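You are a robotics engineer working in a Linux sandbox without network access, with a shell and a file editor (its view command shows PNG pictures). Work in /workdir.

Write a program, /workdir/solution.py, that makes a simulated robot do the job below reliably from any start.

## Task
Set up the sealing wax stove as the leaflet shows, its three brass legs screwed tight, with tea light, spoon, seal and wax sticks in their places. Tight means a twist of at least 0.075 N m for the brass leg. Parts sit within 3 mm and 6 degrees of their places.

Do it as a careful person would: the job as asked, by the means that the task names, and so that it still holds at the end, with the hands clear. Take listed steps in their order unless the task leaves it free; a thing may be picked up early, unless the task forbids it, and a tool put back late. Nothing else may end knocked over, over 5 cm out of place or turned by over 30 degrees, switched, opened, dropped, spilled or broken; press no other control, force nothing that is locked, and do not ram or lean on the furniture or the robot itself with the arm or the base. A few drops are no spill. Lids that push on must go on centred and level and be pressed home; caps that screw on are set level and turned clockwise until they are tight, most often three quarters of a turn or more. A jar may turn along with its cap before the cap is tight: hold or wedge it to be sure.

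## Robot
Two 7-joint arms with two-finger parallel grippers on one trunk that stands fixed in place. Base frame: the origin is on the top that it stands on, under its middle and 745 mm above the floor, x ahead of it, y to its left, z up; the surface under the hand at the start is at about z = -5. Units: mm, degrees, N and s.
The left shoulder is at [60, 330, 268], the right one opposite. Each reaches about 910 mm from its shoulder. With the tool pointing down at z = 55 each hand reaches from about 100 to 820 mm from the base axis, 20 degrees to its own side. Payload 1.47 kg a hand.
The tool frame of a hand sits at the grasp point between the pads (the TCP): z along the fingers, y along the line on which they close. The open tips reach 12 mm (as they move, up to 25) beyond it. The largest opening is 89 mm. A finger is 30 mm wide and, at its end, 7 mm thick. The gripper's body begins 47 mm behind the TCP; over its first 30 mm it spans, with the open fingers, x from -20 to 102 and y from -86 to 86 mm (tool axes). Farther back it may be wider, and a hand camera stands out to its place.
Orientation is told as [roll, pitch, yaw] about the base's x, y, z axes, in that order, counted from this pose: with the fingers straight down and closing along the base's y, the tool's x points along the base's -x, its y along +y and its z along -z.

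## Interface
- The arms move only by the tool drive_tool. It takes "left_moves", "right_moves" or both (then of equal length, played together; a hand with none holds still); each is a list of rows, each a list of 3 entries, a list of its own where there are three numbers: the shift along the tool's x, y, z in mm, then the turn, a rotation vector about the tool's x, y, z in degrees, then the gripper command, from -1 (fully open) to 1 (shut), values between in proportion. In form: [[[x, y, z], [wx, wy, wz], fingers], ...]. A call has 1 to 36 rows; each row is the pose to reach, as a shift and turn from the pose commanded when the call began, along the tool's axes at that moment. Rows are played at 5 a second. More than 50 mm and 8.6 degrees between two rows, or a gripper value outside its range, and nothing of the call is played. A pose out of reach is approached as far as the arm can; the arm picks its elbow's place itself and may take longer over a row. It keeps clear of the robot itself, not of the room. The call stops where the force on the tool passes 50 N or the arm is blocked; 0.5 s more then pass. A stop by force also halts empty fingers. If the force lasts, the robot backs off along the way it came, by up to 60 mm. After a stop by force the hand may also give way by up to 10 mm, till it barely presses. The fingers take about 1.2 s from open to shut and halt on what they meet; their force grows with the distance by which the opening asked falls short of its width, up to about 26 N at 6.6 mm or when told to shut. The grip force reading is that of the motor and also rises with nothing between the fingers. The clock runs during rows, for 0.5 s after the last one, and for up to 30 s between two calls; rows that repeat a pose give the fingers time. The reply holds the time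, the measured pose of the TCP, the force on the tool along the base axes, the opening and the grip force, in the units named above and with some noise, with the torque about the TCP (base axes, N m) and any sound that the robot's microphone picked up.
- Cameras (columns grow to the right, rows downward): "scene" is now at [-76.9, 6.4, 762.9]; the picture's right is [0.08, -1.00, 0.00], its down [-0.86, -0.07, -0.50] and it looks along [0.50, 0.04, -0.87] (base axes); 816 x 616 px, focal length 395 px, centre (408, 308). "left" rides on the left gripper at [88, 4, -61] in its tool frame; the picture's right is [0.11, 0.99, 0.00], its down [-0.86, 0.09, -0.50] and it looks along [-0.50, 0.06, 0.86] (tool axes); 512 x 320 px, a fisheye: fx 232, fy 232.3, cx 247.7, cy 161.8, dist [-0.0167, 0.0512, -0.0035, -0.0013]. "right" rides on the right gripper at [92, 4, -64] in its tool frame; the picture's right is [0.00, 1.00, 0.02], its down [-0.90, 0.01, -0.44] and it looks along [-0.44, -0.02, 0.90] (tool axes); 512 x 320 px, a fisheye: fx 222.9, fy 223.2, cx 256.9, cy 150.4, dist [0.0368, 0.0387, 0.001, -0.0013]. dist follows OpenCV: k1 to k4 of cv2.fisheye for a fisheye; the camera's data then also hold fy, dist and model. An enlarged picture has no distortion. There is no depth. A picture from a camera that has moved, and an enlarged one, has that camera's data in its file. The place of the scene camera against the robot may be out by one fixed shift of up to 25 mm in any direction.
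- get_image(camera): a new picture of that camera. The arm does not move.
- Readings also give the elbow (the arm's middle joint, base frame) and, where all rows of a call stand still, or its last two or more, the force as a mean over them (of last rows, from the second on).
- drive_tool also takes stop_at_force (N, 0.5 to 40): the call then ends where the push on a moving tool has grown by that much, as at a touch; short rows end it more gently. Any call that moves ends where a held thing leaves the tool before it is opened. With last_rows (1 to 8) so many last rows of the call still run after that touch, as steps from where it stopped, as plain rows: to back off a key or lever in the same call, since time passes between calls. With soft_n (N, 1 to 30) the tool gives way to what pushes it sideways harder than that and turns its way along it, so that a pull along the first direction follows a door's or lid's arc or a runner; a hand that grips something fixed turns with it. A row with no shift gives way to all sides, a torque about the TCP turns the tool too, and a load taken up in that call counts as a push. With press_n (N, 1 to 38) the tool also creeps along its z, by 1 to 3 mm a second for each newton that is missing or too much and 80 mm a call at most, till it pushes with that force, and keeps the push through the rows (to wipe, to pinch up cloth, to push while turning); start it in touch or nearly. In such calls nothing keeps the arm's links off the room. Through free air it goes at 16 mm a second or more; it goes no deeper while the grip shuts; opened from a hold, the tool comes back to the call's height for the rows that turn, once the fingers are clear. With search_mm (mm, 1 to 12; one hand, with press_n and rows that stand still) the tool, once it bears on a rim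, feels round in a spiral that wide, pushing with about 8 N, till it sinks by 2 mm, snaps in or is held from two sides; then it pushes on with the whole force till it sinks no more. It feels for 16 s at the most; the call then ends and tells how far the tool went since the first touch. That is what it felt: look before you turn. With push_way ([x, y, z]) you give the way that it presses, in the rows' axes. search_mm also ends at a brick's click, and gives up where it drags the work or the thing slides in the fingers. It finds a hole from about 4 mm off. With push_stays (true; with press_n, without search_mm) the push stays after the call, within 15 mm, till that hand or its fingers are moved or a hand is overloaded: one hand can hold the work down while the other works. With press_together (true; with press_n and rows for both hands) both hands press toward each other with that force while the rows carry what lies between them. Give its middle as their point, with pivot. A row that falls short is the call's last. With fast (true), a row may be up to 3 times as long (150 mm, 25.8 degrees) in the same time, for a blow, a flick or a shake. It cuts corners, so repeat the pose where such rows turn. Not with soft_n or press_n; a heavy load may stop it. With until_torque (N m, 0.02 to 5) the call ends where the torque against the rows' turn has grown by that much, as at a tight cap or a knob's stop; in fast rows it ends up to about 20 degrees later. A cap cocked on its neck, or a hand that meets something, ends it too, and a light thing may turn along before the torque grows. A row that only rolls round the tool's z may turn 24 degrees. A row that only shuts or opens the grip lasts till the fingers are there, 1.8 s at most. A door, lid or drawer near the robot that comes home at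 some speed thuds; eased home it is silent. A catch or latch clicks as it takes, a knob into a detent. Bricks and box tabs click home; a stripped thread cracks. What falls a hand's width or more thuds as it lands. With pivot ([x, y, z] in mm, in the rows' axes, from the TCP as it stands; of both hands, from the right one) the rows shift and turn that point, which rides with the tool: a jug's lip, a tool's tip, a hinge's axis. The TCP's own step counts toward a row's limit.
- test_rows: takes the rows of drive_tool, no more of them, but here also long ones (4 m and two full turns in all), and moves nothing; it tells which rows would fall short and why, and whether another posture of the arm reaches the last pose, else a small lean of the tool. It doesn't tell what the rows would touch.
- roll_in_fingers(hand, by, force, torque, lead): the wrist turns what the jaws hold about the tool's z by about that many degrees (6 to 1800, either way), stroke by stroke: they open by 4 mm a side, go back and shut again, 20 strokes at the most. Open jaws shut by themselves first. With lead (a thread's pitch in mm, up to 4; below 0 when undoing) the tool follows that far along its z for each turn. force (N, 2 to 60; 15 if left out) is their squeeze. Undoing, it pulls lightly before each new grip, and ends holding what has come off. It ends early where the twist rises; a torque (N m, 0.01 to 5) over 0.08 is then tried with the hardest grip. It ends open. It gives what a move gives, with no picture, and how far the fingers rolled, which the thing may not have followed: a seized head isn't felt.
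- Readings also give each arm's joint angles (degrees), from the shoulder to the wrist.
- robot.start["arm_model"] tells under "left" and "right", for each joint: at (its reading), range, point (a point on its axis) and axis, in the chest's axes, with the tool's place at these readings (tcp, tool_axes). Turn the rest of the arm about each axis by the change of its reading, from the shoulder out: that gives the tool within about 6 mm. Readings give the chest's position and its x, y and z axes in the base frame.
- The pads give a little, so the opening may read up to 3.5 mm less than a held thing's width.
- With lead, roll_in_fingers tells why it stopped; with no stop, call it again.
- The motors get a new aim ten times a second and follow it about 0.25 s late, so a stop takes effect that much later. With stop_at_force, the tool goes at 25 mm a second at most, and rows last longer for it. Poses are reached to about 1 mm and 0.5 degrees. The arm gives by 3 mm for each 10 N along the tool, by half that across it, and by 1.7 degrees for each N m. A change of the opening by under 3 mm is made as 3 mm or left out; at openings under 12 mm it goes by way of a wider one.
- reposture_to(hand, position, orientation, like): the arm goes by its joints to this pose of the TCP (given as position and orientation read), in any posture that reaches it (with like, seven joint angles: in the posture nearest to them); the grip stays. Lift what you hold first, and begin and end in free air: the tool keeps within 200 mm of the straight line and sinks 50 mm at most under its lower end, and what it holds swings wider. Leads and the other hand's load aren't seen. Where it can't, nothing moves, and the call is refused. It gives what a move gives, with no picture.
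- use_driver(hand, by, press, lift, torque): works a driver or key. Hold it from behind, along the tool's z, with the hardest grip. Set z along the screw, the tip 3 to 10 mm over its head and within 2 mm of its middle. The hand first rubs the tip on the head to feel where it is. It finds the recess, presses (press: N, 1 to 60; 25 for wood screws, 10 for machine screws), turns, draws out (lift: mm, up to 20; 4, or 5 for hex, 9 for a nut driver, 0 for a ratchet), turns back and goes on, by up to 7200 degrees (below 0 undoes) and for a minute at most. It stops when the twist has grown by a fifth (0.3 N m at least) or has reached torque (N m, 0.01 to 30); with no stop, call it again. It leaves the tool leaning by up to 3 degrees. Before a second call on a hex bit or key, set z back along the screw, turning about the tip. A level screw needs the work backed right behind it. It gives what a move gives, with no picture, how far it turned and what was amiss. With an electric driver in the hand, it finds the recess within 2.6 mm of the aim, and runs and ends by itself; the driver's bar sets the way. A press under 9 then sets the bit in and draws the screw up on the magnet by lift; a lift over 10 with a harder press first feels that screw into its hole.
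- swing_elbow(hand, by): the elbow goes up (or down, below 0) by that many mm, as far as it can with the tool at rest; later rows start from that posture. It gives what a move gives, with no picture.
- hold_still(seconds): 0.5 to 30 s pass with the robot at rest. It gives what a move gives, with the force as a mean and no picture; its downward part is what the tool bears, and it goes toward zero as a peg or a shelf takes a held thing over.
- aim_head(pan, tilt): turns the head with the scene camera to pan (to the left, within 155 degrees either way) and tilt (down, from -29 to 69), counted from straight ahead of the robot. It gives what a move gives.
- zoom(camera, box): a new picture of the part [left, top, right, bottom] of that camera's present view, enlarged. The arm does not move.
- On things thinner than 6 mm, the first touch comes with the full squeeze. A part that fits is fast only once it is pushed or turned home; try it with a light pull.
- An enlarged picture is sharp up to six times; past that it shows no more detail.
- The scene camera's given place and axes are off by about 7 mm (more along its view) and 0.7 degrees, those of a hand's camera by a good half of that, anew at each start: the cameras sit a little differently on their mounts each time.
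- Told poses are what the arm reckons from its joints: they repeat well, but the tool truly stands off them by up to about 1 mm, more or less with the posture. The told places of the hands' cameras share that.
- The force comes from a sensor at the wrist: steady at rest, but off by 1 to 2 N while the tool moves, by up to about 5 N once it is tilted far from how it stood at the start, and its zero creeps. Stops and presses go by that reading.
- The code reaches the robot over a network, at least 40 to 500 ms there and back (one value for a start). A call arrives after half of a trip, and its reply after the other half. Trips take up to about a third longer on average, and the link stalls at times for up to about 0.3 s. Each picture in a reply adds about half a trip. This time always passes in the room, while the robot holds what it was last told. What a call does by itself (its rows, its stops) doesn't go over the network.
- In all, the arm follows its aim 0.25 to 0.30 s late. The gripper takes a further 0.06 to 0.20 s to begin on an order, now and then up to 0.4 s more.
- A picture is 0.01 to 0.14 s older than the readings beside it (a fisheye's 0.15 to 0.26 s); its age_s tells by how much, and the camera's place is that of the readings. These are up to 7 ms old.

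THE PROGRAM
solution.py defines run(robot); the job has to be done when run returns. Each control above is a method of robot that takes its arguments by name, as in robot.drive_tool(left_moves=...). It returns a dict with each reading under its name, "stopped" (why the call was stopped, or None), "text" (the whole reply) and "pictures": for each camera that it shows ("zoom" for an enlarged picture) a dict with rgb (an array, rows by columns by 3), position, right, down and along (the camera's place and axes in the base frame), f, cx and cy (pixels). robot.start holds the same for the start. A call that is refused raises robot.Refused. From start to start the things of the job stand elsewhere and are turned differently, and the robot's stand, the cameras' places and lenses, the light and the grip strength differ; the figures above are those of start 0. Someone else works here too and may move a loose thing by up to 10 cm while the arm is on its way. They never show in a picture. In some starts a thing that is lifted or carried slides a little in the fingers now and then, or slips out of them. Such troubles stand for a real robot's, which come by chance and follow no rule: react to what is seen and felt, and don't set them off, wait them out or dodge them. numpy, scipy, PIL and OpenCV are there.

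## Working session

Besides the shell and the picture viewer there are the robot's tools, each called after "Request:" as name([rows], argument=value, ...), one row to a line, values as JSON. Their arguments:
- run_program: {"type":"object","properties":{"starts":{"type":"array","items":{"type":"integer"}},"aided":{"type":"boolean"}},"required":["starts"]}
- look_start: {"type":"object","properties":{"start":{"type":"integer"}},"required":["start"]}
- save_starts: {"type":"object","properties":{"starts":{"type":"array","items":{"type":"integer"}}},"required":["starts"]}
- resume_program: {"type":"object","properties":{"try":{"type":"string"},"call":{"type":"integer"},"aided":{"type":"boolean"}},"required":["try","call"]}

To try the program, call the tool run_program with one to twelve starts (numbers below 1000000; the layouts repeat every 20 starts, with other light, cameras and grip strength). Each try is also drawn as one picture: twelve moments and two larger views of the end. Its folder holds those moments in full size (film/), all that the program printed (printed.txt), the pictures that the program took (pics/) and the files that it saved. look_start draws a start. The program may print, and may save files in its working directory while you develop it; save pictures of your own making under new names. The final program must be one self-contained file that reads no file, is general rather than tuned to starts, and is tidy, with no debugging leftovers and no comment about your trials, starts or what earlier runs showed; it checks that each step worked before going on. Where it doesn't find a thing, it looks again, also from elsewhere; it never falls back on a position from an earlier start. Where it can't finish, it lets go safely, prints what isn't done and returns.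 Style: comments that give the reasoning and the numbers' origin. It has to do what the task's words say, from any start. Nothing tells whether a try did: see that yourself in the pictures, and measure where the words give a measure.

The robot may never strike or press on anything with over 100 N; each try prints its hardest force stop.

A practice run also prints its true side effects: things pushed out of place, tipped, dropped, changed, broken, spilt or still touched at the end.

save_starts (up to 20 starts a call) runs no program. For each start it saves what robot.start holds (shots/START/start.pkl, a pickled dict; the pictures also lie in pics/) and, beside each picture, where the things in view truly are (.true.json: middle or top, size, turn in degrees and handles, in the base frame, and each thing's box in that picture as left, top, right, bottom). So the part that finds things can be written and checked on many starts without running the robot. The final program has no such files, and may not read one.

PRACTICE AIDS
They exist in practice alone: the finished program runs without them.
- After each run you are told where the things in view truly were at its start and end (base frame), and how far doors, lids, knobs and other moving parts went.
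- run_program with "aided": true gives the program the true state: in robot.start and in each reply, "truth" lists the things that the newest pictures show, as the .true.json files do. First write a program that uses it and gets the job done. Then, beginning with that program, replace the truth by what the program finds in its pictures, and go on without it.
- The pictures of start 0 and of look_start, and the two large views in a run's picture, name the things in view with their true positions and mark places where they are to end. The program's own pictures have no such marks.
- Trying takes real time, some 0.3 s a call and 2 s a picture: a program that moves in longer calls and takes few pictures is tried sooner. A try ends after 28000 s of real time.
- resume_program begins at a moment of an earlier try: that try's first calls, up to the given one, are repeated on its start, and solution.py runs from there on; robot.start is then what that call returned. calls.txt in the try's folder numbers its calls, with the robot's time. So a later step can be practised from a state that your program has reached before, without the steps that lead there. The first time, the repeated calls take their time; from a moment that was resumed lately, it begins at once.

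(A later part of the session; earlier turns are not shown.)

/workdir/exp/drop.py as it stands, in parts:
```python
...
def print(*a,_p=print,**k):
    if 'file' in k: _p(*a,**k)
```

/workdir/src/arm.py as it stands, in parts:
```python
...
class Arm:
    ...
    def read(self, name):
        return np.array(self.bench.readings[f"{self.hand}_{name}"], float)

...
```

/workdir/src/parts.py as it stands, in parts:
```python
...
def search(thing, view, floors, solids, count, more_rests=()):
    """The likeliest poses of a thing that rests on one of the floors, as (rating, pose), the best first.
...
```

Request:
run_program(starts=[1021,1023,1026,1029,1031,1033,1034,1035,1043,1049,1054,1055])

```text
start 1021: the program ran to its end; ended at 1489 s after 719 calls; force stops 0; side effects: none; picture: runs/035_start1021/film.png
truly, at the start (base frame, mm): red wax stick middle [249.0, -211.0, 39.0], turned 6.0 degrees; blue wax stick middle [247.0, -252.0, 39.0], turned 87.0 degrees; tea light middle [297.0, 175.0, 9.0], turned 55.0 degrees; wooden stove ring middle [466.0, 296.0, 6.0], turned -58.0 degrees; melting spoon middle [367.0, -174.0, 14.0], turned 116.0 degrees; seal stamp middle [207.0, 6.0, 38.0], turned 130.0 degrees; brass leg middle [253.0, 344.0, 2.0], turned 88.0 degrees; brass leg middle [231.0, 110.0, 8.0], turned -150.0 degrees; brass leg middle [170.0, 241.0, -3.0], turned 179.0 degrees; leaflet middle [609.0, -5.0, 123.0], turned -94.0 degrees; marble stove base middle [317.0, 11.0, 41.0], turned -93.0 degrees; green project board middle [335.0, 10.0, 2.0], turned -93.0 degrees
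truly, at the end (base frame, mm): red wax stick middle [348.0, -43.0, 45.0], turned -3.0 degrees; blue wax stick middle [345.0, -75.0, 45.0], turned -3.0 degrees; tea light middle [320.0, 56.0, 23.0], turned -157.0 degrees; wooden stove ring middle [320.0, 55.0, 68.0], turned -94.0 degrees; melting spoon middle [317.0, 18.0, 73.0], turned -94.0 degrees; seal stamp middle [287.0, -59.0, 52.0], turned -128.0 degrees; brass leg middle [290.0, 41.0, 47.0], turned 58.0 degrees; brass leg middle [321.0, 88.0, 47.0], turned -136.0 degrees; brass leg middle [347.0, 37.0, 47.0], turned 26.0 degrees
Leg tight at 0.160 N m.
Setback: the brass leg is no longer where it was.
Leg tight at 0.150 N m.
Leg tight at 0.160 N m.
The stove is set up.

start 1023: the program ran to its end; ended at 1769 s after 779 calls; force stops 0; side effects: none; picture: runs/035_start1023/film.png
truly, at the start (base frame, mm): red wax stick middle [261.0, -280.0, 42.0], turned -5.0 degrees; blue wax stick middle [256.0, -238.0, 42.0], turned -78.0 degrees; tea light middle [390.0, -3.0, 12.0], turned -141.0 degrees; wooden stove ring middle [325.0, 293.0, 9.0], turned 168.0 degrees; melting spoon middle [404.0, -189.0, 17.0], turned 160.0 degrees; seal stamp middle [178.0, -9.0, 41.0], turned -75.0 degrees; brass leg middle [228.0, 280.0, 12.0], turned 48.0 degrees; brass leg middle [92.0, 93.0, 0.0], turned 167.0 degrees; brass leg middle [182.0, 88.0, 12.0], turned -88.0 degrees; leaflet middle [571.0, 50.0, 126.0], turned -85.0 degrees; marble stove base middle [288.0, -6.0, 45.0], turned -84.0 degrees; green project board middle [307.0, -4.0, 6.0], turned -84.0 degrees
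truly, at the end (base frame, mm): red wax stick middle [328.0, -54.0, 49.0], turned 6.0 degrees; blue wax stick middle [331.0, -86.0, 49.0], turned -175.0 degrees; tea light middle [284.0, 40.0, 26.0], turned 103.0 degrees; wooden stove ring middle [284.0, 39.0, 72.0], turned -85.0 degrees; melting spoon middle [288.0, 3.0, 77.0], turned -85.0 degrees; seal stamp middle [270.0, -80.0, 55.0], turned 33.0 degrees; brass leg middle [314.0, 26.0, 51.0], turned 50.0 degrees; brass leg middle [281.0, 72.0, 51.0], turned 33.0 degrees; brass leg middle [257.0, 21.0, 51.0], turned -90.0 degrees; leaflet middle [571.0, 50.0, 126.0], turned -85.0 degrees
Leg tight at 0.130 N m.
Leg tight at 0.110 N m.
Leg tight at 0.120 N m.
Setback: the blue wax stick is stuck.
Setback: the blue wax stick is stuck.
Setback: the blue wax stick is stuck.
The stove is set up.

start 1026: the program ran to its end; ended at 1666 s after 715 calls; force stops 0; side effects: none; picture: runs/035_start1026/film.png
truly, at the start (base frame, mm): red wax stick middle [266.0, -327.0, 42.0], turned -2.0 degrees; blue wax stick middle [275.0, -351.0, 42.0], turned 98.0 degrees; tea light middle [441.0, -79.0, 10.0], turned 53.0 degrees; wooden stove ring middle [396.0, 205.0, 7.0], turned -109.0 degrees; melting spoon middle [383.0, -265.0, 15.0], turned 26.0 degrees; seal stamp middle [221.0, -288.0, 41.0], turned -76.0 degrees; brass leg middle [234.0, 159.0, 10.0], turned 139.0 degrees; brass leg middle [226.0, -153.0, 10.0], turned 127.0 degrees; brass leg middle [163.0, -17.0, -2.0], turned -91.0 degrees; marble stove base middle [330.0, -77.0, 44.0], turned -84.0 degrees; leaflet middle [618.0, -49.0, 123.0], turned -84.0 degrees; green project board middle [350.0, -75.0, 3.0], turned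 -84.0 degrees
truly, at the end (base frame, mm): red wax stick middle [370.0, -127.0, 49.0], turned -84.0 degrees; blue wax stick middle [374.0, -160.0, 49.0], turned 6.0 degrees; tea light middle [325.0, -28.0, 25.0], turned -15.0 degrees; wooden stove ring middle [324.0, -28.0, 73.0], turned 156.0 degrees; melting spoon middle [328.0, -67.0, 78.0], turned -84.0 degrees; seal stamp middle [309.0, -155.0, 56.0], turned -5.0 degrees; brass leg middle [321.0, 6.0, 51.0], turned 61.0 degrees; brass leg middle [356.0, -42.0, 51.0], turned -11.0 degrees; brass leg middle [296.0, -48.0, 51.0], turned -26.0 degrees; marble stove base middle [329.0, -75.0, 44.0], turned -84.0 degrees; green project board middle [350.0, -75.0, 3.0], turned -84.0 degrees; leaflet middle [618.0, -49.0, 123.0], turned -84.0 degrees
Leg tight at 0.150 N m.
Leg tight at 0.130 N m.
Setback: the brass leg is no longer where it was.
Leg tight at 0.140 N m.
The stove is set up.

start 1029: the program ran to its end; ended at 2711 s after 1098 calls; force stops 0; side effects: none; picture: runs/035_start1029/film.png
truly, at the start (base frame, mm): red wax stick middle [287.0, -287.0, 49.0], turned 95.0 degrees; blue wax stick middle [292.0, -330.0, 49.0], turned 95.0 degrees; tea light middle [376.0, 118.0, 18.0], turned -13.0 degrees; wooden stove ring middle [371.0, 270.0, 15.0], turned -116.0 degrees; melting spoon middle [388.0, -257.0, 22.0], turned 66.0 degrees; seal stamp middle [157.0, -246.0, 10.0], turned -85.0 degrees; brass leg middle [188.0, 179.0, 17.0], turned -23.0 degrees; brass leg middle [224.0, 6.0, 17.0], turned 74.0 degrees; brass leg middle [158.0, 69.0, 5.0], turned 74.0 degrees; marble stove base middle [324.0, -43.0, 52.0], turned -85.0 degrees; green project board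 middle [343.0, -42.0, 11.0], turned -85.0 degrees; leaflet middle [616.0, -11.0, 131.0], turned -83.0 degrees
truly, at the end (base frame, mm): red wax stick middle [364.0, -94.0, 56.0], turned 96.0 degrees; blue wax stick middle [368.0, -128.0, 56.0], turned 5.0 degrees; tea light middle [320.0, 4.0, 32.0], turned -17.0 degrees; wooden stove ring middle [320.0, 4.0, 81.0], turned -85.0 degrees; melting spoon middle [324.0, -35.0, 85.0], turned -85.0 degrees; seal stamp middle [303.0, -123.0, 63.0], turned 92.0 degrees; brass leg middle [351.0, -11.0, 58.0], turned 78.0 degrees; brass leg middle [292.0, -16.0, 58.0], turned -73.0 degrees; brass leg middle [317.0, 38.0, 58.0], turned -128.0 degrees; marble stove base middle [324.0, -43.0, 52.0], turned -85.0 degrees; green project board middle [343.0, -42.0, 11.0], turned -85.0 degrees; leaflet middle [616.0, -11.0, 131.0], turned -83.0 degrees
Leg tight at 0.130 N m.
Setback: the brass leg slipped.
Leg tight at 0.140 N m.
Leg tight at 0.160 N m.
Setback: the tea light slipped.
Setback: the spoon slipped.
Setback: the spoon slipped.
Setback: the spoon slipped.
The stove is set up.

start 1031: the program ran to its end; ended at 1663 s after 734 calls; force stops 0; side effects: none; picture: runs/035_start1031/film.png
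truly, at the start (base frame, mm): red wax stick middle [309.0, -300.0, 48.0], turned 96.0 degrees; blue wax stick middle [326.0, -254.0, 48.0], turned 100.0 degrees; tea light middle [454.0, 103.0, 17.0], turned 65.0 degrees; wooden stove ring middle [393.0, 275.0, 14.0], turned 120.0 degrees; melting spoon middle [477.0, -148.0, 16.0], turned -93.0 degrees; seal stamp middle [264.0, -102.0, 47.0], turned 17.0 degrees; brass leg middle [301.0, 204.0, 17.0], turned -152.0 degrees; brass leg middle [218.0, 92.0, 17.0], turned 99.0 degrees; brass leg middle [173.0, 75.0, 5.0], turned -50.0 degrees; leaflet middle [627.0, 9.0, 131.0], turned -84.0 degrees; marble stove base middle [340.0, -20.0, 51.0], turned -84.0 degrees; green project board middle [359.0, -18.0, 11.0], turned -84.0 degrees
truly, at the end (base frame, mm): red wax stick middle [379.0, -69.0, 55.0], turned 96.0 degrees; blue wax stick middle [382.0, -102.0, 55.0], turned 96.0 degrees; tea light middle [334.0, 27.0, 32.0], turned 40.0 degrees; wooden stove ring middle [335.0, 26.0, 79.0], turned 36.0 degrees; melting spoon middle [338.0, -11.0, 83.0], turned -85.0 degrees; seal stamp middle [320.0, -97.0, 62.0], turned -128.0 degrees; brass leg middle [365.0, 13.0, 57.0], turned 145.0 degrees; brass leg middle [307.0, 7.0, 57.0], turned 70.0 degrees; brass leg middle [331.0, 60.0, 57.0], turned 154.0 degrees; marble stove base middle [339.0, -19.0, 51.0], turned -84.0 degrees; green project board middle [359.0, -18.0, 11.0], turned -84.0 degrees
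Leg tight at 0.150 N m.
Leg tight at 0.140 N m.
Leg tight at 0.130 N m.
Setback: the stove ring slipped.
Setback: the stove ring slipped.
The stove is set up.

start 1033: the program ran to its end; ended at 1569 s after 670 calls; force stops 0; side effects: none; picture: runs/035_start1033/film.png
truly, at the start (base frame, mm): red wax stick middle [237.0, -300.0, 43.0], turned 79.0 degrees; blue wax stick middle [216.0, -331.0, 43.0], turned 179.0 degrees; tea light middle [385.0, 23.0, 11.0], turned 99.0 degrees; wooden stove ring middle [300.0, 278.0, 7.0], turned 72.0 degrees; melting spoon middle [301.0, -222.0, 16.0], turned 13.0 degrees; seal stamp middle [165.0, -239.0, 42.0], turned 36.0 degrees; brass leg middle [237.0, 297.0, -1.0], turned -149.0 degrees; brass leg middle [218.0, -69.0, 11.0], turned 150.0 degrees; brass leg middle [250.0, 74.0, 11.0], turned -125.0 degrees; leaflet middle [585.0, -54.0, 124.0], turned -90.0 degrees; marble stove base middle [296.0, -57.0, 46.0], turned -90.0 degrees; green project board middle [316.0, -56.0, 4.0], turned -90.0 degrees
truly, at the end (base frame, mm): red wax stick middle [331.0, -112.0, 50.0], turned 0.0 degrees; blue wax stick middle [332.0, -146.0, 50.0], turned -180.0 degrees; tea light middle [295.0, -9.0, 26.0], turned 70.0 degrees; wooden stove ring middle [295.0, -8.0, 75.0], turned -89.0 degrees; melting spoon middle [295.0, -47.0, 80.0], turned -89.0 degrees; seal stamp middle [269.0, -134.0, 57.0], turned 32.0 degrees; brass leg middle [325.0, -25.0, 52.0], turned 74.0 degrees; brass leg middle [264.0, -26.0, 52.0], turned -113.0 degrees; brass leg middle [294.0, 27.0, 52.0], turned -94.0 degrees; leaflet middle [585.0, -54.0, 124.0], turned -90.0 degrees; marble stove base middle [295.0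, -56.0, 46.0], turned -89.0 degrees; green project board middle [316.0, -56.0, 4.0], turned -90.0 degrees
Leg tight at 0.120 N m.
Leg tight at 0.150 N m.
Leg tight at 0.160 N m.
The stove is set up.

start 1034: the program ran to its end; ended at 1655 s after 702 calls; force stops 0; side effects: none; picture: runs/035_start1034/film.png
truly, at the start (base frame, mm): red wax stick middle [230.0, -290.0, 49.0], turned 93.0 degrees; blue wax stick middle [207.0, -255.0, 49.0], turned 175.0 degrees; tea light middle [360.0, 127.0, 18.0], turned 151.0 degrees; wooden stove ring middle [394.0, 225.0, 16.0], turned 31.0 degrees; melting spoon middle [420.0, -3.0, 18.0], turned 69.0 degrees; seal stamp middle [193.0, 34.0, 49.0], turned 144.0 degrees; brass leg middle [236.0, 230.0, 18.0], turned -139.0 degrees; brass leg middle [238.0, 154.0, 18.0], turned 131.0 degrees; brass leg middle [149.0, 189.0, 18.0], turned -58.0 degrees; leaflet middle [572.0, -4.0, 132.0], turned -89.0 degrees; marble stove base middle [282.0, -10.0, 52.0], turned -89.0 degrees; green project board middle [302.0, -10.0, 12.0], turned -89.0 degrees
truly, at the end (base frame, mm): red wax stick middle [319.0, -64.0, 56.0], turned 92.0 degrees; blue wax stick middle [319.0, -97.0, 56.0], turned 91.0 degrees; tea light middle [281.0, 36.0, 33.0], turned 153.0 degrees; wooden stove ring middle [282.0, 37.0, 81.0], turned 151.0 degrees; melting spoon middle [282.0, -1.0, 85.0], turned -89.0 degrees; seal stamp middle [257.0, -86.0, 63.0], turned -151.0 degrees; brass leg middle [311.0, 20.0, 58.0], turned 85.0 degrees; brass leg middle [280.0, 70.0, 58.0], turned 40.0 degrees; brass leg middle [252.0, 19.0, 58.0], turned 102.0 degrees; leaflet middle [572.0, -4.0, 132.0], turned -89.0 degrees
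Leg tight at 0.170 N m.
Leg tight at 0.180 N m.
Leg tight at 0.150 N m.
The stove is set up.

start 1035: the program ran to its end; ended at 1885 s after 724 calls; force stops 0; side effects: none; picture: runs/035_start1035/film.png
truly, at the start (base frame, mm): red wax stick middle [256.0, -249.0, 41.0], turned -2.0 degrees; blue wax stick middle [257.0, -207.0, 41.0], turned 82.0 degrees; tea light middle [405.0, 68.0, 10.0], turned -43.0 degrees; wooden stove ring middle [351.0, 324.0, 7.0], turned -76.0 degrees; melting spoon middle [430.0, -51.0, 9.0], turned -106.0 degrees; seal stamp middle [268.0, 166.0, 40.0], turned 57.0 degrees; brass leg middle [218.0, 335.0, 10.0], turned -26.0 degrees; brass leg middle [155.0, 245.0, -2.0], turned 23.0 degrees; brass leg middle [238.0, 38.0, 10.0], turned 89.0 degrees; marble stove base middle [315.0, 26.0, 43.0], turned -90.0 degrees; leaflet middle [612.0, 11.0, 124.0], turned -90.0 degrees; green project board middle [335.0, 25.0, 3.0], turned -90.0 degrees
truly, at the end (base frame, mm): red wax stick middle [349.0, -26.0, 48.0], turned 0.0 degrees; blue wax stick middle [349.0, -59.0, 48.0], turned -1.0 degrees; tea light middle [315.0, 73.0, 25.0], turned -29.0 degrees; wooden stove ring middle [314.0, 74.0, 72.0], turned 30.0 degrees; melting spoon middle [315.0, 36.0, 76.0], turned -90.0 degrees; seal stamp middle [288.0, -47.0, 54.0], turned 134.0 degrees; brass leg middle [343.0, 56.0, 50.0], turned -31.0 degrees; brass leg middle [314.0, 107.0, 50.0], turned -79.0 degrees; brass leg middle [285.0, 56.0, 50.0], turned 173.0 degrees; marble stove base middle [314.0, 27.0, 43.0], turned -90.0 degrees
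Leg tight at 0.130 N m.
Leg tight at 0.120 N m.
Leg tight at 0.130 N m.
The stove is set up.

start 1043: the program ran to its end; ended at 1622 s after 698 calls; force stops 0; side effects: none; picture: runs/035_start1043/film.png
truly, at the start (base frame, mm): red wax stick middle [261.0, -280.0, 42.0], turned -5.0 degrees; blue wax stick middle [256.0, -239.0, 42.0], turned -78.0 degrees; tea light middle [390.0, -3.0, 12.0], turned -141.0 degrees; wooden stove ring middle [325.0, 293.0, 9.0], turned 168.0 degrees; melting spoon middle [404.0, -189.0, 17.0], turned 160.0 degrees; seal stamp middle [178.0, -9.0, 41.0], turned -75.0 degrees; brass leg middle [228.0, 280.0, 12.0], turned 48.0 degrees; brass leg middle [92.0, 93.0, 0.0], turned 167.0 degrees; brass leg middle [182.0, 88.0, 12.0], turned -88.0 degrees; leaflet middle [571.0, 49.0, 126.0], turned -85.0 degrees; marble stove base middle [288.0, -6.0, 45.0], turned -84.0 degrees; green project board middle [307.0, -4.0, 6.0], turned -84.0 degrees
truly, at the end (base frame, mm): red wax stick middle [327.0, -54.0, 49.0], turned 7.0 degrees; blue wax stick middle [331.0, -86.0, 49.0], turned -174.0 degrees; tea light middle [283.0, 40.0, 26.0], turned 75.0 degrees; wooden stove ring middle [284.0, 39.0, 72.0], turned 36.0 degrees; melting spoon middle [287.0, 3.0, 77.0], turned -83.0 degrees; seal stamp middle [270.0, -81.0, 55.0], turned -125.0 degrees; brass leg middle [256.0, 20.0, 51.0], turned 29.0 degrees; brass leg middle [279.0, 72.0, 51.0], turned 151.0 degrees; brass leg middle [313.0, 26.0, 51.0], turned -137.0 degrees; leaflet middle [571.0, 49.0, 126.0], turned -85.0 degrees
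Leg tight at 0.170 N m.
Leg tight at 0.130 N m.
Leg tight at 0.150 N m.
The stove is set up.

start 1049: the program ran to its end; ended at 1964 s after 1010 calls; force stops 0; side effects: none; picture: runs/035_start1049/film.png
truly, at the start (base frame, mm): red wax stick middle [287.0, -287.0, 49.0], turned 95.0 degrees; blue wax stick middle [292.0, -330.0, 49.0], turned 95.0 degrees; tea light middle [376.0, 118.0, 18.0], turned -13.0 degrees; wooden stove ring middle [371.0, 270.0, 15.0], turned -116.0 degrees; melting spoon middle [388.0, -257.0, 22.0], turned 66.0 degrees; seal stamp middle [157.0, -246.0, 10.0], turned -85.0 degrees; brass leg middle [188.0, 179.0, 17.0], turned -23.0 degrees; brass leg middle [224.0, 6.0, 17.0], turned 74.0 degrees; brass leg middle [158.0, 69.0, 5.0], turned 74.0 degrees; leaflet middle [616.0, -11.0, 131.0], turned -83.0 degrees; marble stove base middle [324.0, -43.0, 52.0], turned -85.0 degrees; green project board middle [343.0, -42.0, 11.0], turned -85.0 degrees
truly, at the end (base frame, mm): red wax stick middle [364.0, -95.0, 56.0], turned -175.0 degrees; blue wax stick middle [367.0, -128.0, 56.0], turned 95.0 degrees; tea light middle [321.0, 4.0, 32.0], turned -177.0 degrees; wooden stove ring middle [320.0, 4.0, 81.0], turned 155.0 degrees; melting spoon middle [323.0, -35.0, 85.0], turned -85.0 degrees; seal stamp middle [303.0, -122.0, 63.0], turned -155.0 degrees; brass leg middle [317.0, 38.0, 58.0], turned -37.0 degrees; brass leg middle [292.0, -16.0, 58.0], turned -178.0 degrees; brass leg middle [351.0, -11.0, 58.0], turned 124.0 degrees; marble stove base middle [324.0, -43.0, 52.0], turned -85.0 degrees; green project board middle [343.0, -42.0, 11.0], turned -85.0 degrees; leaflet middle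 [616.0, -11.0, 131.0], turned -83.0 degrees
Setback: the brass leg slipped.
Leg tight at 0.120 N m.
Setback: the brass leg slipped.
Leg tight at 0.120 N m.
Leg tight at 0.120 N m.
Setback: the tea light slipped.
Setback: the stove ring slipped.
Setback: the stove ring slipped.
Setback: the stove ring slipped.
Setback: the stove ring slipped.
Setback: the red wax stick is no longer where it was.
The stove is set up.

start 1054: the program ran to its end; ended at 1632 s after 792 calls; force stops 0; side effects: none; picture: runs/035_start1054/film.png
truly, at the start (base frame, mm): red wax stick middle [230.0, -290.0, 49.0], turned 93.0 degrees; blue wax stick middle [207.0, -255.0, 49.0], turned 175.0 degrees; tea light middle [360.0, 127.0, 18.0], turned 151.0 degrees; wooden stove ring middle [394.0, 225.0, 16.0], turned 31.0 degrees; melting spoon middle [420.0, -3.0, 18.0], turned 69.0 degrees; seal stamp middle [193.0, 34.0, 49.0], turned 144.0 degrees; brass leg middle [236.0, 230.0, 18.0], turned -139.0 degrees; brass leg middle [238.0, 154.0, 18.0], turned 131.0 degrees; brass leg middle [149.0, 189.0, 18.0], turned -58.0 degrees; leaflet middle [572.0, -4.0, 132.0], turned -89.0 degrees; marble stove base middle [282.0, -10.0, 52.0], turned -89.0 degrees; green project board middle [302.0, -10.0, 12.0], turned -89.0 degrees
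truly, at the end (base frame, mm): red wax stick middle [320.0, -63.0, 56.0], turned 92.0 degrees; blue wax stick middle [320.0, -96.0, 56.0], turned 91.0 degrees; tea light middle [283.0, 37.0, 33.0], turned -56.0 degrees; wooden stove ring middle [282.0, 37.0, 81.0], turned -89.0 degrees; melting spoon middle [283.0, -1.0, 85.0], turned -89.0 degrees; seal stamp middle [258.0, -85.0, 63.0], turned -156.0 degrees; brass leg middle [253.0, 20.0, 58.0], turned 47.0 degrees; brass leg middle [282.0, 71.0, 58.0], turned 64.0 degrees; brass leg middle [312.0, 21.0, 58.0], turned 177.0 degrees; leaflet middle [572.0, -4.0, 132.0], turned -89.0 degrees
Leg tight at 0.110 N m.
Leg tight at 0.140 N m.
Leg tight at 0.100 N m.
Setback: the tea light is no longer where it was.
Setback: the stove ring slipped.
The stove is set up.

start 1055: the program ran to its end; ended at 1479 s after 693 calls; force stops 0; side effects: none; picture: runs/035_start1055/film.png
truly, at the start (base frame, mm): red wax stick middle [256.0, -249.0, 41.0], turned -2.0 degrees; blue wax stick middle [257.0, -207.0, 41.0], turned 82.0 degrees; tea light middle [405.0, 68.0, 10.0], turned -43.0 degrees; wooden stove ring middle [351.0, 324.0, 7.0], turned -76.0 degrees; melting spoon middle [430.0, -51.0, 9.0], turned -106.0 degrees; seal stamp middle [268.0, 166.0, 40.0], turned 57.0 degrees; brass leg middle [218.0, 335.0, 10.0], turned -26.0 degrees; brass leg middle [155.0, 245.0, -2.0], turned 23.0 degrees; brass leg middle [238.0, 38.0, 10.0], turned 89.0 degrees; marble stove base middle [315.0, 26.0, 43.0], turned -90.0 degrees; leaflet middle [612.0, 11.0, 124.0], turned -90.0 degrees; green project board middle [335.0, 25.0, 3.0], turned -90.0 degrees
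truly, at the end (base frame, mm): red wax stick middle [349.0, -27.0, 48.0], turned 0.0 degrees; blue wax stick middle [350.0, -60.0, 48.0], turned -1.0 degrees; tea light middle [315.0, 73.0, 25.0], turned -42.0 degrees; wooden stove ring middle [315.0, 73.0, 72.0], turned 150.0 degrees; melting spoon middle [316.0, 34.0, 76.0], turned -90.0 degrees; seal stamp middle [288.0, -48.0, 54.0], turned -96.0 degrees; brass leg middle [344.0, 56.0, 50.0], turned 112.0 degrees; brass leg middle [316.0, 106.0, 50.0], turned 13.0 degrees; brass leg middle [286.0, 56.0, 50.0], turned 123.0 degrees; marble stove base middle [315.0, 26.0, 43.0], turned -90.0 degrees
Leg tight at 0.170 N m.
Leg tight at 0.160 N m.
Leg tight at 0.150 N m.
The stove is set up.
```

```bash
cd /workdir; f=runs/035_start1023/log.txt; a=$(grep -n "pick blue" $f | head -1 | cut -d: -f1); sed -n "$((a-3)),\$p" $f | grep -v -E " repos |base |choice" | head -75 | cut -c1-190
```

```text
#649 [59] locate blue wax stick 0.63 [ 256.5 -238.2   42.4] tilt 0.1
#649 pick blue wax stick right [ 261.86 -235.61   82.43] [   0.01  -25.11 -154.13] open 26.35 q [ 26.91 -19.95  -1.45 144.48  -0.61  80.58   0.  ]
    650 drive r 1530.7 [306.6, -277.5, 194.6] [-0.1, 0.0, 149.8] F [0.7, -1.1, 0.2] [0.14, 0.15, 0.01] w 26.5 0.0 q7 41.1   
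    652 drive r 1535.9 [261.9, -235.1, 114.2] [0.3, -25.1, -154.3] F [0.6, -1.3, 0.1] [0.18, 0.11, -0.1] w 26.5 0.1 q7 0.1   
#654 [60] near blue wax stick 0.55 [ 258.7 -238.1   42.4] tilt 0.1
    655 drive r 1538.7 [264.1, -235.8, 114.5] [0.3, -25.1, -154.3] F [0.6, -1.4, 0.1] [0.2, 0.11, -0.11] w 26.5 0.0 q7 -0.1   
    656 drive r 1542.2 [264.1, -235.6, 82.8] [0.3, -25.1, -154.3] F [0.6, -1.3, 0.2] [0.19, 0.1, -0.1] w 26.5 0.0 q7 -0.1   
    657 drive r 1544.0 [264.1, -235.4, 82.8] [0.2, -25.1, -154.4] F [0.5, -0.2, 0.3] [0.21, 0.1, -0.15] w 10.8 25.3 q7 -0.1   
    658 drive r 1545.1 [263.7, -235.3, 82.8] [0.2, -25.1, -154.4] F [-0.9, -0.6, 0.6] [0.21, 0.08, -0.17] w 10.8 25.4 q7 0.0  ['stopped in row 2 (right hand): touch'] S
    659 drive r 1546.2 [263.8, -235.4, 82.8] [-0.1, -25.1, -154.1] F [-2.2, -0.4, 1.5] [0.06, 0.1, -0.28] w 10.8 24.7 q7 -0.5   
    660 drive r 1547.8 [264.7, -235.2, 82.7] [-0.1, -25.1, -154.1] F [0.5, -1.3, 0.3] [0.19, 0.07, -0.1] w 26.5 0.1 q7 -0.5   
    661 drive r 1550.1 [264.3, -235.4, 113.9] [-0.1, -25.1, -154.1] F [0.5, -1.4, 0.2] [0.2, 0.08, -0.1] w 26.5 0.1 q7 -0.6   
    662 drive r 1552.1 [277.7, -228.3, 175.8] [-0.1, -25.1, -154.1] F [0.5, -1.4, -0.1] [0.19, 0.11, -0.11] w 26.5 0.1 q7 -0.6   
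#662 TROUBLE the blue wax stick is stuck 
#671 [61] locate blue wax stick 0.62 [ 256.2 -238.7   42.4] tilt 0.5
#671 pick blue wax stick left [ 256.37 -238.35   83.78] [-0.3   0.41 25.81] open 26.35 q [ 69.4   27.58   1.75  88.72  -0.49  63.37 -83.  ]
    674 drive l 1571.0 [410.4, 330.0, 325.6] [-0.1, -0.1, -116.3] F [0.4, -0.4, -0.2] [0.04, 0.07, 0.0] w 26.0 0.1 q7 63.5   
    675 drive l 1577.7 [454.7, 48.6, 280.9] [0.1, -0.1, 134.6] F [0.4, -0.3, -0.3] [0.02, 0.07, 0.01] w 26.0 0.1 q7 -9.7   
    676 drive l 1584.2 [255.0, -238.2, 176.2] [-0.1, 0.7, 26.0] F [0.1, -0.1, -0.3] [0.01, 0.03, 0.01] w 26.0 0.0 q7 -71.9   
    677 drive l 1587.8 [255.4, -237.9, 110.5] [-0.1, 0.7, 26.0] F [0.4, -0.4, 0.3] [0.04, 0.06, 0.0] w 26.0 0.1 q7 -70.1   
#679 [62] near blue wax stick 0.74 [ 255.3 -238.    42.4] tilt 0.5
    680 drive l 1590.4 [254.2, -238.0, 111.0] [-0.1, 0.7, 26.0] F [0.1, -0.2, 0.4] [0.0, 0.02, 0.01] w 26.0 0.1 q7 -70.0   
    681 drive l 1591.6 [255.1, -236.9, 109.9] [-0.3, 0.2, 25.5] F [0.2, -0.4, -0.2] [0.03, 0.03, 0.01] w 26.0 0.1 q7 -70.1   
    682 drive l 1594.7 [255.7, -237.0, 83.7] [-0.3, 0.2, 25.5] F [0.4, -0.3, 0.2] [0.03, 0.07, 0.01] w 26.0 0.0 q7 -69.3   
    683 drive l 1596.5 [255.9, -237.5, 83.9] [-0.4, 0.2, 25.4] F [1.3, -2.6, -0.1] [-0.04, 0.02, -0.04] w 10.8 25.6 q7 -69.4   
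    684 drive l 1597.6 [255.9, -237.8, 83.7] [-0.3, 0.2, 25.4] F [0.9, -1.6, 0.0] [0.0, 0.06, -0.03] w 10.8 24.6 q7 -69.4  ['stopped in row 2 (left hand): touch'] S
    685 drive l 1598.8 [255.9, -237.6, 83.7] [-0.7, 0.4, 25.6] F [1.4, -3.6, 0.0] [0.03, 0.08, -0.16] w 10.8 25.2 q7 -69.2   
    686 drive l 1600.3 [255.4, -236.9, 83.8] [-0.6, 0.4, 26.0] F [0.1, -0.3, -0.3] [0.04, 0.02, 0.0] w 26.5 0.1 q7 -68.9   
    687 drive l 1602.5 [255.6, -236.5, 110.7] [-0.6, 0.4, 26.0] F [0.4, -0.2, 0.1] [0.02, 0.05, 0.0] w 26.5 0.0 q7 -69.7   
    688 drive l 1604.4 [256.3, -237.2, 175.3] [-0.6, 0.4, 25.9] F [0.2, -0.4, -0.3] [0.05, 0.03, 0.01] w 26.5 0.1 q7 -71.7   
#688 TROUBLE the blue wax stick is stuck 
    689 drive l 1609.2 [454.4, 54.3, 265.5] [-0.4, -8.1, 66.4] F [-0.1, -0.2, -0.1] [0.01, -0.01, 0.01] w 26.5 0.1 q7 -71.6   
#699 [63] locate blue wax stick 0.64 [ 255.6 -238.8   42.4] tilt 0.1
#699 pick blue wax stick left [ 255.52 -238.74   83.75] [ -0.03   0.05 114.16] open 26.35 q [72.88 27.92 -2.33 88.17  1.17 63.88  4.5 ]
    701 drive l 1627.4 [410.6, 330.1, 326.0] [0.2, 0.1, 108.4] F [0.2, -0.3, -0.2] [0.02, 0.03, 0.0] w 26.5 0.1 q7 -71.5   
    705 drive l 1636.3 [255.2, -238.7, 174.6] [0.0, 0.0, 114.2] F [0.2, -0.3, 0.2] [0.03, 0.04, 0.01] w 26.5 0.1 q7 6.1   
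    706 drive l 1639.9 [255.7, -239.0, 109.7] [0.1, 0.0, 114.2] F [0.1, -0.1, 0.3] [0.0, 0.01, 0.01] w 26.5 0.0 q7 5.4   
#708 [64] near blue wax stick 0.77 [ 255.8 -238.6   42.4] tilt 0.1
    709 drive l 1642.5 [255.7, -239.0, 110.0] [0.0, 0.0, 114.2] F [0.1, -0.1, 0.0] [0.0, 0.01, 0.01] w 26.5 0.2 q7 5.4   
    710 drive l 1645.7 [255.8, -238.8, 83.8] [0.0, 0.0, 114.2] F [0.2, -0.1, 0.4] [0.0, 0.03, 0.01] w 26.5 0.1 q7 5.5   
    711 drive l 1647.4 [256.1, -238.7, 83.6] [0.0, 0.0, 114.2] F [0.9, 0.1, 0.4] [0.03, 0.0, -0.01] w 10.5 25.2 q7 5.5   
    712 drive l 1648.6 [256.1, -238.9, 86.2] [0.0, 0.0, 114.2] F [0.2, 0.9, 2.5] [0.13, 0.01, -0.01] w 10.5 25.6 q7 5.5  ['stopped in row 3 (left hand): touch'] S
    713 drive l 1650.3 [256.3, -238.6, 91.7] [0.1, -0.1, 114.1] F [0.3, 1.4, 3.2] [0.12, 0.12, -0.06] w 10.5 25.0 q7 5.4  ['stopped in row 5 (left hand): touch'] S
    714 drive l 1652.0 [256.0, -238.5, 91.7] [-0.1, 0.1, 113.9] F [1.2, 0.3, -0.2] [0.0, 0.04, -0.05] w 10.5 25.1 q7 5.5  ['stopped in row 5 (left hand): touch'] S
    715 drive l 1653.4 [256.1, -238.6, 91.6] [-0.1, 0.0, 114.0] F [0.9, -0.2, 0.5] [-0.01, 0.02, 0.0] w 10.5 25.1 q7 5.6  ['stopped in row 4 (left hand): touch'] S
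    716 drive l 1655.0 [256.1, -238.6, 91.6] [-0.1, 0.0, 114.5] F [0.3, -0.2, 0.4] [0.03, 0.04, 0.01] w 26.5 0.0 q7 6.0   
    717 drive l 1656.7 [256.1, -238.9, 110.1] [-0.1, 0.1, 114.5] F [0.1, -0.1, -0.3] [0.0, 0.01, 0.01] w 26.5 0.1 q7 6.1   
    718 drive l 1658.6 [255.1, -238.5, 175.1] [-0.1, 0.0, 114.5] F [0.1, -0.2, 0.0] [0.01, 0.01, 0.01] w 26.5 0.1 q7 6.2   
#718 TROUBLE the blue wax stick is stuck 
    719 drive l 1662.2 [325.5, -90.6, 261.5] [-0.4, 0.1, 118.4] F [0.2, -0.1, 0.3] [0.01, 0.02, 0.0] w 26.5 0.0 q7 -3.6   
#732 [65] locate blue wax stick 0.62 [ 256.2 -238.5   42.4] tilt 0.4
#732 pick blue wax stick left [ 253.98 -230.94   89.8 ] [  0.09 -25.37 -74.24] open 26.35 q [ 97.74  11.12 -27.08 123.71  15.92  21.65 164.5 ]
    734 drive l 1689.5 [410.2, 329.7, 325.6] [0.2, 0.1, -173.7] F [0.2, 0.2, 0.3] [-0.04, 0.02, 0.01] w 26.5 0.0 q7 6.2   
    736 drive l 1697.0 [398.2, -63.2, 223.4] [10.7, -13.9, -109.6] F [0.3, 0.5, 0.2] [-0.05, 0.05, -0.01] w 26.5 0.0 q7 111.6   
    738 drive l 1702.6 [253.9, -231.1, 114.4] [0.1, -25.2, -74.2] F [0.0, 0.2, 0.5] [0.0, 0.01, 0.01] w 26.5 0.1 q7 156.6   
#740 [66] near blue wax stick 0.83 [ 256.6 -237.4   42.4] tilt 0.4
    741 drive l 1705.2 [254.6, -229.5, 114.2] [0.1, -25.2, -74.2] F [-0.3, 0.0, 0.1] [0.01, -0.05, 0.03] w 26.5 0.0 q7 156.4   
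    742 drive l 1708.2 [254.4, -230.1, 89.8] [0.1, -25.2, -74.2] F [0.0, 0.3, 0.8] [0.02, 0.01, 0.0] w 26.5 0.1 q7 153.4   
    743 drive l 1710.0 [254.4, -230.1, 90.0] [0.2, -25.2, -74.3] F [0.1, 0.5, 0.9] [-0.01, -0.01, 0.0] w 10.5 24.9 q7 153.4   
    744 drive l 1711.9 [254.3, -229.9, 114.4] [0.1, -25.2, -74.2] F [0.0, 0.2, 0.2] [0.0, -0.01, 0.0] w 10.5 24.7 q7 156.5   
    745 drive l 1713.1 [254.3, -229.9, 114.2] [0.1, -25.2, -74.2] F [0.0, 0.1, 0.2] [0.01, 0.0, 0.0] w 10.5 24.6 q7 156.5   
    746 drive l 1715.0 [249.4, -214.5, 175.6] [0.1, -25.2, -74.2] F [-0.1, 0.4, 0.2] [-0.02, -0.01, -0.01] w 10.5 24.8 q7 164.9   
#746 put blue wax stick True [338.22 -85.18  96.4 ] [  -0.    -25.   -174.44] open 14.85 q [48.62 18.55 -1.73 97.85 20.44 80.14 46.  ]
    751 drive l 1725.3 [337.7, -85.2, 120.6] [0.0, -25.1, -174.3] F [0.5, 0.1, -0.1] [-0.03, 0.05, 0.0] w 10.5 25.4 q7 42.9   
    755 drive r 1736.0 [387.1, -202.0, 113.4] [-0.1, -37.9, 119.9] F [-0.3, -0.7, 0.2] [0.05, -0.04, -0.05] w 26.5 0.1 q7 38.3   
#758 [67] held blue wax stick 0.68 [330.1 -86.   73. ] tilt 0.3
#758 grip change [-0.03  0.07  0.51] [ 0.11  0.17 -0.38] kept 0.68 slid 0.70 own 1.03
#758 line up 0.83 0.51
    759 drive l 1740.8 [338.0, -85.4, 120.8] [0.0, -25.0, -174.8] F [0.5, 0.3, 0.0] [-0.06, 0.05, 0.02] w 10.5 25.4 q7 42.6   
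    760 drive l 1745.3 [338.7, -85.4, 96.7] [-0.1, -25.2, -174.8] F [0.0, 1.1, 4.4] [0.05, 0.17, -0.01] w 10.5 24.4 q7 41.5   
#760 short of seat -0.13
    761 drive l 1747.1 [338.6, -85.3, 96.6] [0.0, -25.1, -174.8] F [0.5, 0.3, 0.0] [-0.04, 0.07, 0.02] w 15.2 0.0 q7 41.5   
    762 drive l 1749.6 [338.3, -85.5, 133.4] [0.0, -25.1, -174.8] F [0.8, 0.5, -0.1] [-0.09, 0.11, 0.03] w 15.2 0.0 q7 43.2   
    763 drive l 1751.6 [338.6, -85.0, 200.6] [0.5, -25.1, -175.0] F [0.7, 0.5, -0.1] [-0.08, 0.09, 0.03] w 15.2 0.0 q7 45.9   
    765 drive l 1755.7 [435.0, 123.2, 278.3] [0.8, -12.5, -155.4] F [0.3, 0.3, 0.4] [-0.06, 0.03, 0.01] w 15.2 0.0 q7 46.2   
```

```bash
cd /workdir && for n in 1049 1031; do grep -E -B4 "TROUBLE the stove ring" runs/035_start$n/log.txt | cut -c1-200; grep -E "pick stove|locate stove" runs/035_start$n/log.txt | cut -c1-130; done | head -56
```

```text
    546 drive l 1163.0 [371.4, 269.7, 43.7] [0.0, -0.2, 79.3] F [-0.3, -0.4, -0.2] [0.1, -0.06, 0.0] w 85.1 27.7 q7 -88.9   
    547 drive l 1164.8 [371.0, 269.9, 108.5] [0.0, -0.2, 79.3] F [-0.2, -0.4, -0.1] [0.1, -0.03, 0.0] w 85.1 28.0 q7 -88.6   
#547 put stove ring True [320.14   3.66  90.82] [ -0.     0.   109.97] open 88.70 q [ 53.03  -2.48  -1.6  135.98  -0.09  46.5  -18.5 ]
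    548 repos l 1166.4 [358.4, 203.7, 116.1] [-0.1, -0.7, 87.0] F [-0.2, -0.3, 0.1] [0.08, -0.02, 0.01] w 74.4 0.0 q7 -69.1 dq 1 ['heard: thud', 'stopped (left hand): the held thing left the tool'] S
#549 TROUBLE the stove ring slipped 
--
    572 drive l 1218.4 [360.2, 206.2, 25.7] [-0.1, 0.2, -62.8] F [0.2, -0.5, 1.2] [0.14, 0.0, -0.01] w 85.1 28.2 q7 139.7   
    573 drive l 1220.0 [360.5, 206.5, 43.6] [-0.1, 0.2, -62.8] F [-0.2, -0.6, 0.0] [0.12, -0.04, -0.02] w 85.1 28.3 q7 139.5   
    574 drive l 1221.0 [360.4, 206.5, 43.4] [-0.1, 0.2, -62.8] F [-0.2, -0.7, 0.0] [0.14, -0.05, -0.01] w 85.1 27.8 q7 139.5   
    575 drive l 1222.7 [361.7, 205.6, 108.8] [-0.1, 0.2, -62.8] F [0.0, -0.4, 0.3] [0.1, -0.01, 0.0] w 73.9 0.0 q7 139.2  ['stopped in row 6 (left hand): the held thing left the tool'] S
#576 TROUBLE the stove ring slipped 
--
    599 drive l 1272.0 [358.9, 205.0, 26.1] [-0.1, -0.1, -93.3] F [-0.6, -0.4, 1.2] [0.05, -0.04, -0.01] w 85.1 28.5 q7 109.2   
    600 drive l 1273.6 [359.5, 205.3, 43.3] [-0.1, -0.1, -93.3] F [0.0, -0.6, -0.1] [0.14, -0.01, 0.0] w 85.1 28.1 q7 109.1   
    601 drive l 1274.6 [359.4, 205.3, 43.1] [-0.1, 0.0, -93.3] F [-0.1, -0.5, 0.0] [0.12, -0.03, 0.0] w 85.1 28.1 q7 109.1   
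    602 drive l 1276.4 [360.1, 204.9, 108.7] [-0.1, -0.1, -93.3] F [-0.2, -0.3, 0.3] [0.09, -0.05, 0.0] w 73.9 0.1 q7 109.1  ['stopped in row 6 (left hand): the held thing left the tool'] S
#603 TROUBLE the stove ring slipped 
--
    627 drive l 1325.7 [360.6, 203.9, 25.6] [0.0, 0.4, 56.6] F [-0.3, -0.5, 1.1] [0.14, -0.07, 0.01] w 85.1 27.6 q7 -101.7   
    628 drive l 1327.3 [360.2, 204.1, 43.7] [0.0, 0.4, 56.6] F [-0.1, -0.6, 0.1] [0.12, -0.01, 0.01] w 85.1 28.1 q7 -101.8   
    629 drive l 1328.3 [360.3, 204.1, 43.7] [0.0, 0.4, 56.6] F [-0.2, -0.6, -0.1] [0.12, -0.03, 0.01] w 85.1 27.8 q7 -101.8   
    630 drive l 1330.0 [361.7, 204.4, 108.5] [0.0, 0.4, 56.6] F [-0.3, -0.6, 0.3] [0.14, -0.04, 0.01] w 73.9 0.1 q7 -102.0  ['stopped in row 6 (left hand): the held thing left the tool'] S
#631 TROUBLE the stove ring slipped 
#536 [49] locate stove ring 0.53 [371.4 270.1  15.3] tilt 0.4
#536 pick stove ring left [371.35 269.99  25.5 ] [ 0.06 -0.37 79.22] open 88.70 q [ 11.61 -18.23  -0.47 157.18  -0.78  41.12 -89. 
#564 [52] locate stove ring 0.69 [360.9 206.1  15.2] tilt 0.3
#564 pick stove ring left [360.99 206.08  25.42] [ -0.18   0.19 -62.84] open 88.70 q [ 23.78 -16.25  -1.48 155.41  -0.61  41.09 14
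#591 [55] locate stove ring 0.71 [359.5 205.1  15.2] tilt 0.3
#591 pick stove ring left [359.54 205.14  25.37] [ -0.25  -0.11 -93.35] open 88.70 q [ 22.57 -16.48  -0.07 155.65   0.24  41.03 10
#618 [58] locate stove ring 0.70 [360.9 204.4  15.3] tilt 0.4
#618 pick stove ring left [360.92 204.48  25.49] [ 0.    0.39 56.51] open 88.70 q [  19.43  -16.32    3.12  155.49    1.93   40.91
#646 [61] locate stove ring 0.68 [360.4 204.7  15.3] tilt 0.4
#646 pick stove ring left [360.45 204.61  25.52] [  0.03   0.37 -63.74] open 88.70 q [ 21.56 -16.26   1.31 155.4    0.14  41.11 13
    424 drive l 1097.8 [392.6, 275.7, 25.3] [-0.1, -0.4, -74.8] F [-0.3, 0.8, 0.7] [-0.09, -0.01, 0.01] w 83.7 23.7 q7 113.4   
    425 drive l 1099.4 [392.0, 276.1, 43.4] [-0.1, -0.5, -74.8] F [0.2, 0.8, -0.1] [-0.1, 0.03, -0.01] w 72.8 0.1 q7 113.2  ['stopped in row 5 (left hand): the held thing left the tool'] S
    427 drive l 1103.1 [392.0, 276.1, 43.3] [-0.1, -0.4, -74.8] F [0.1, 0.8, -0.1] [-0.1, 0.02, -0.01] w 72.8 0.0 q7 113.2   
    428 drive l 1105.0 [392.1, 275.9, 108.7] [-0.1, -0.5, -74.8] F [0.2, 0.8, -0.1] [-0.11, 0.03, 0.0] w 72.8 0.0 q7 112.8   
#428 TROUBLE the stove ring slipped 
--
    452 drive l 1163.3 [391.0, 275.0, 25.2] [-0.2, 0.5, 45.2] F [0.6, 0.8, 0.3] [-0.12, 0.02, 0.01] w 83.7 23.8 q7 -126.6   
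    453 drive l 1165.0 [391.4, 275.1, 43.6] [-0.2, 0.5, 45.2] F [0.2, 1.0, -0.4] [-0.13, 0.02, -0.01] w 83.7 23.8 q7 -126.5   
    454 drive l 1166.1 [391.3, 275.1, 43.4] [-0.2, 0.5, 45.2] F [0.3, 0.9, -0.4] [-0.12, 0.02, -0.01] w 83.7 23.8 q7 -126.5   
    455 drive l 1167.9 [391.2, 276.3, 108.4] [-0.2, 0.5, 45.2] F [0.4, 0.7, -0.1] [-0.09, 0.05, -0.03] w 72.8 0.1 q7 -126.2  ['stopped in row 6 (left hand): the held thing left the tool'] S
#456 TROUBLE the stove ring slipped 
#416 [40] locate stove ring 0.67 [392.5 275.6  14.7] tilt 0.4
#416 pick stove ring left [392.46 275.69  25.43] [  0.01  -0.41 -74.78] open 88.70 q [  7.84 -14.29   1.25 153.72   1.04  40.39 11
#443 [43] locate stove ring 0.68 [391.8 275.9  14.8] tilt 0.5
#443 pick stove ring left [391.8  275.96  25.53] [-0.15  0.49 45.07] open 88.70 q [   9.01  -14.19   -0.05  153.53    0.72   40.84
#473 [46] locate stove ring 0.60 [392.9 277.2  14.8] tilt 0.4
#473 pick stove ring left [392.79 277.19  25.52] [   0.02    0.37 -165.  ] open 88.70 q [  8.17 -14.43   0.97 153.88   0.16  40.19
```

```bash
cd /workdir && cat > x15.py <<'E'
import re,glob,sys,ast,collections
rows=collections.defaultdict(list)
for f in [f for r in sys.argv[1:] for f in sorted(glob.glob(f'runs/{r}_*/log.txt'))]:
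    name=None; prev=None; L=open(f).read().split('\n')
    for i,l in enumerate(L):
        m=re.match(r'#\d+ pick (.*) (left|right) \[',l)
        if m: name=m[1]; prev=None; continue
        m=re.match(r'\s+(\d+) drive . \S+ (\[.*?\]) (\[.*?\]) F (\[.*?\]) (\[.*?\]) w (\S+) (\S+)',l)
        if m and name:
            tz=ast.literal_eval(m[5])[2]; w=float(m[6]); g=float(m[7])
            if g>15 and prev is not None:
                stops=0
                for k in L[i+1:i+6]:
                    if k.endswith(' S'): stops+=1
                    else: break
                regrip=not re.search(r' w \S+ [12]\d\.',L[i+1]) and 'left the' not in L[i+1]
                rows[name.split()[-1]].append((round(tz-prev,2),w,stops,regrip,f.split('start')[1][:-8])); name=name if regrip else None
            prev=tz
for k,v in rows.items(): print(k,len(v),[r for r in v if abs(r[0])>.025 or r[2] or r[3]])
E
python x15.py 028 035 | cut -c1-1500
```

```text
leg 164 [(0.04, 14.5, 0, False, '412'), (-0.03, 13.5, 0, False, '419'), (-0.03, 14.0, 0, False, '1023'), (-0.03, 14.4, 0, False, '1029'), (0.03, 14.0, 0, False, '1035'), (0.04, 13.9, 0, False, '1043')]
light 27 [(-0.03, 37.1, 0, False, '1029')]
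ring 30 [(0.01, 83.7, 1, False, '1031')]
spoon 28 [(0.01, 10.9, 1, False, '1029')]
seal 32 []
stick 55 [(0.04, 10.3, 0, False, '403'), (-0.07, 11.2, 4, False, '416'), (-0.01, 13.2, 0, True, '419'), (-0.05, 10.8, 1, False, '1023'), (-0.05, 10.8, 1, False, '1023'), (-0.02, 10.5, 4, False, '1023'), (0.04, 12.0, 0, True, '1033')]
```

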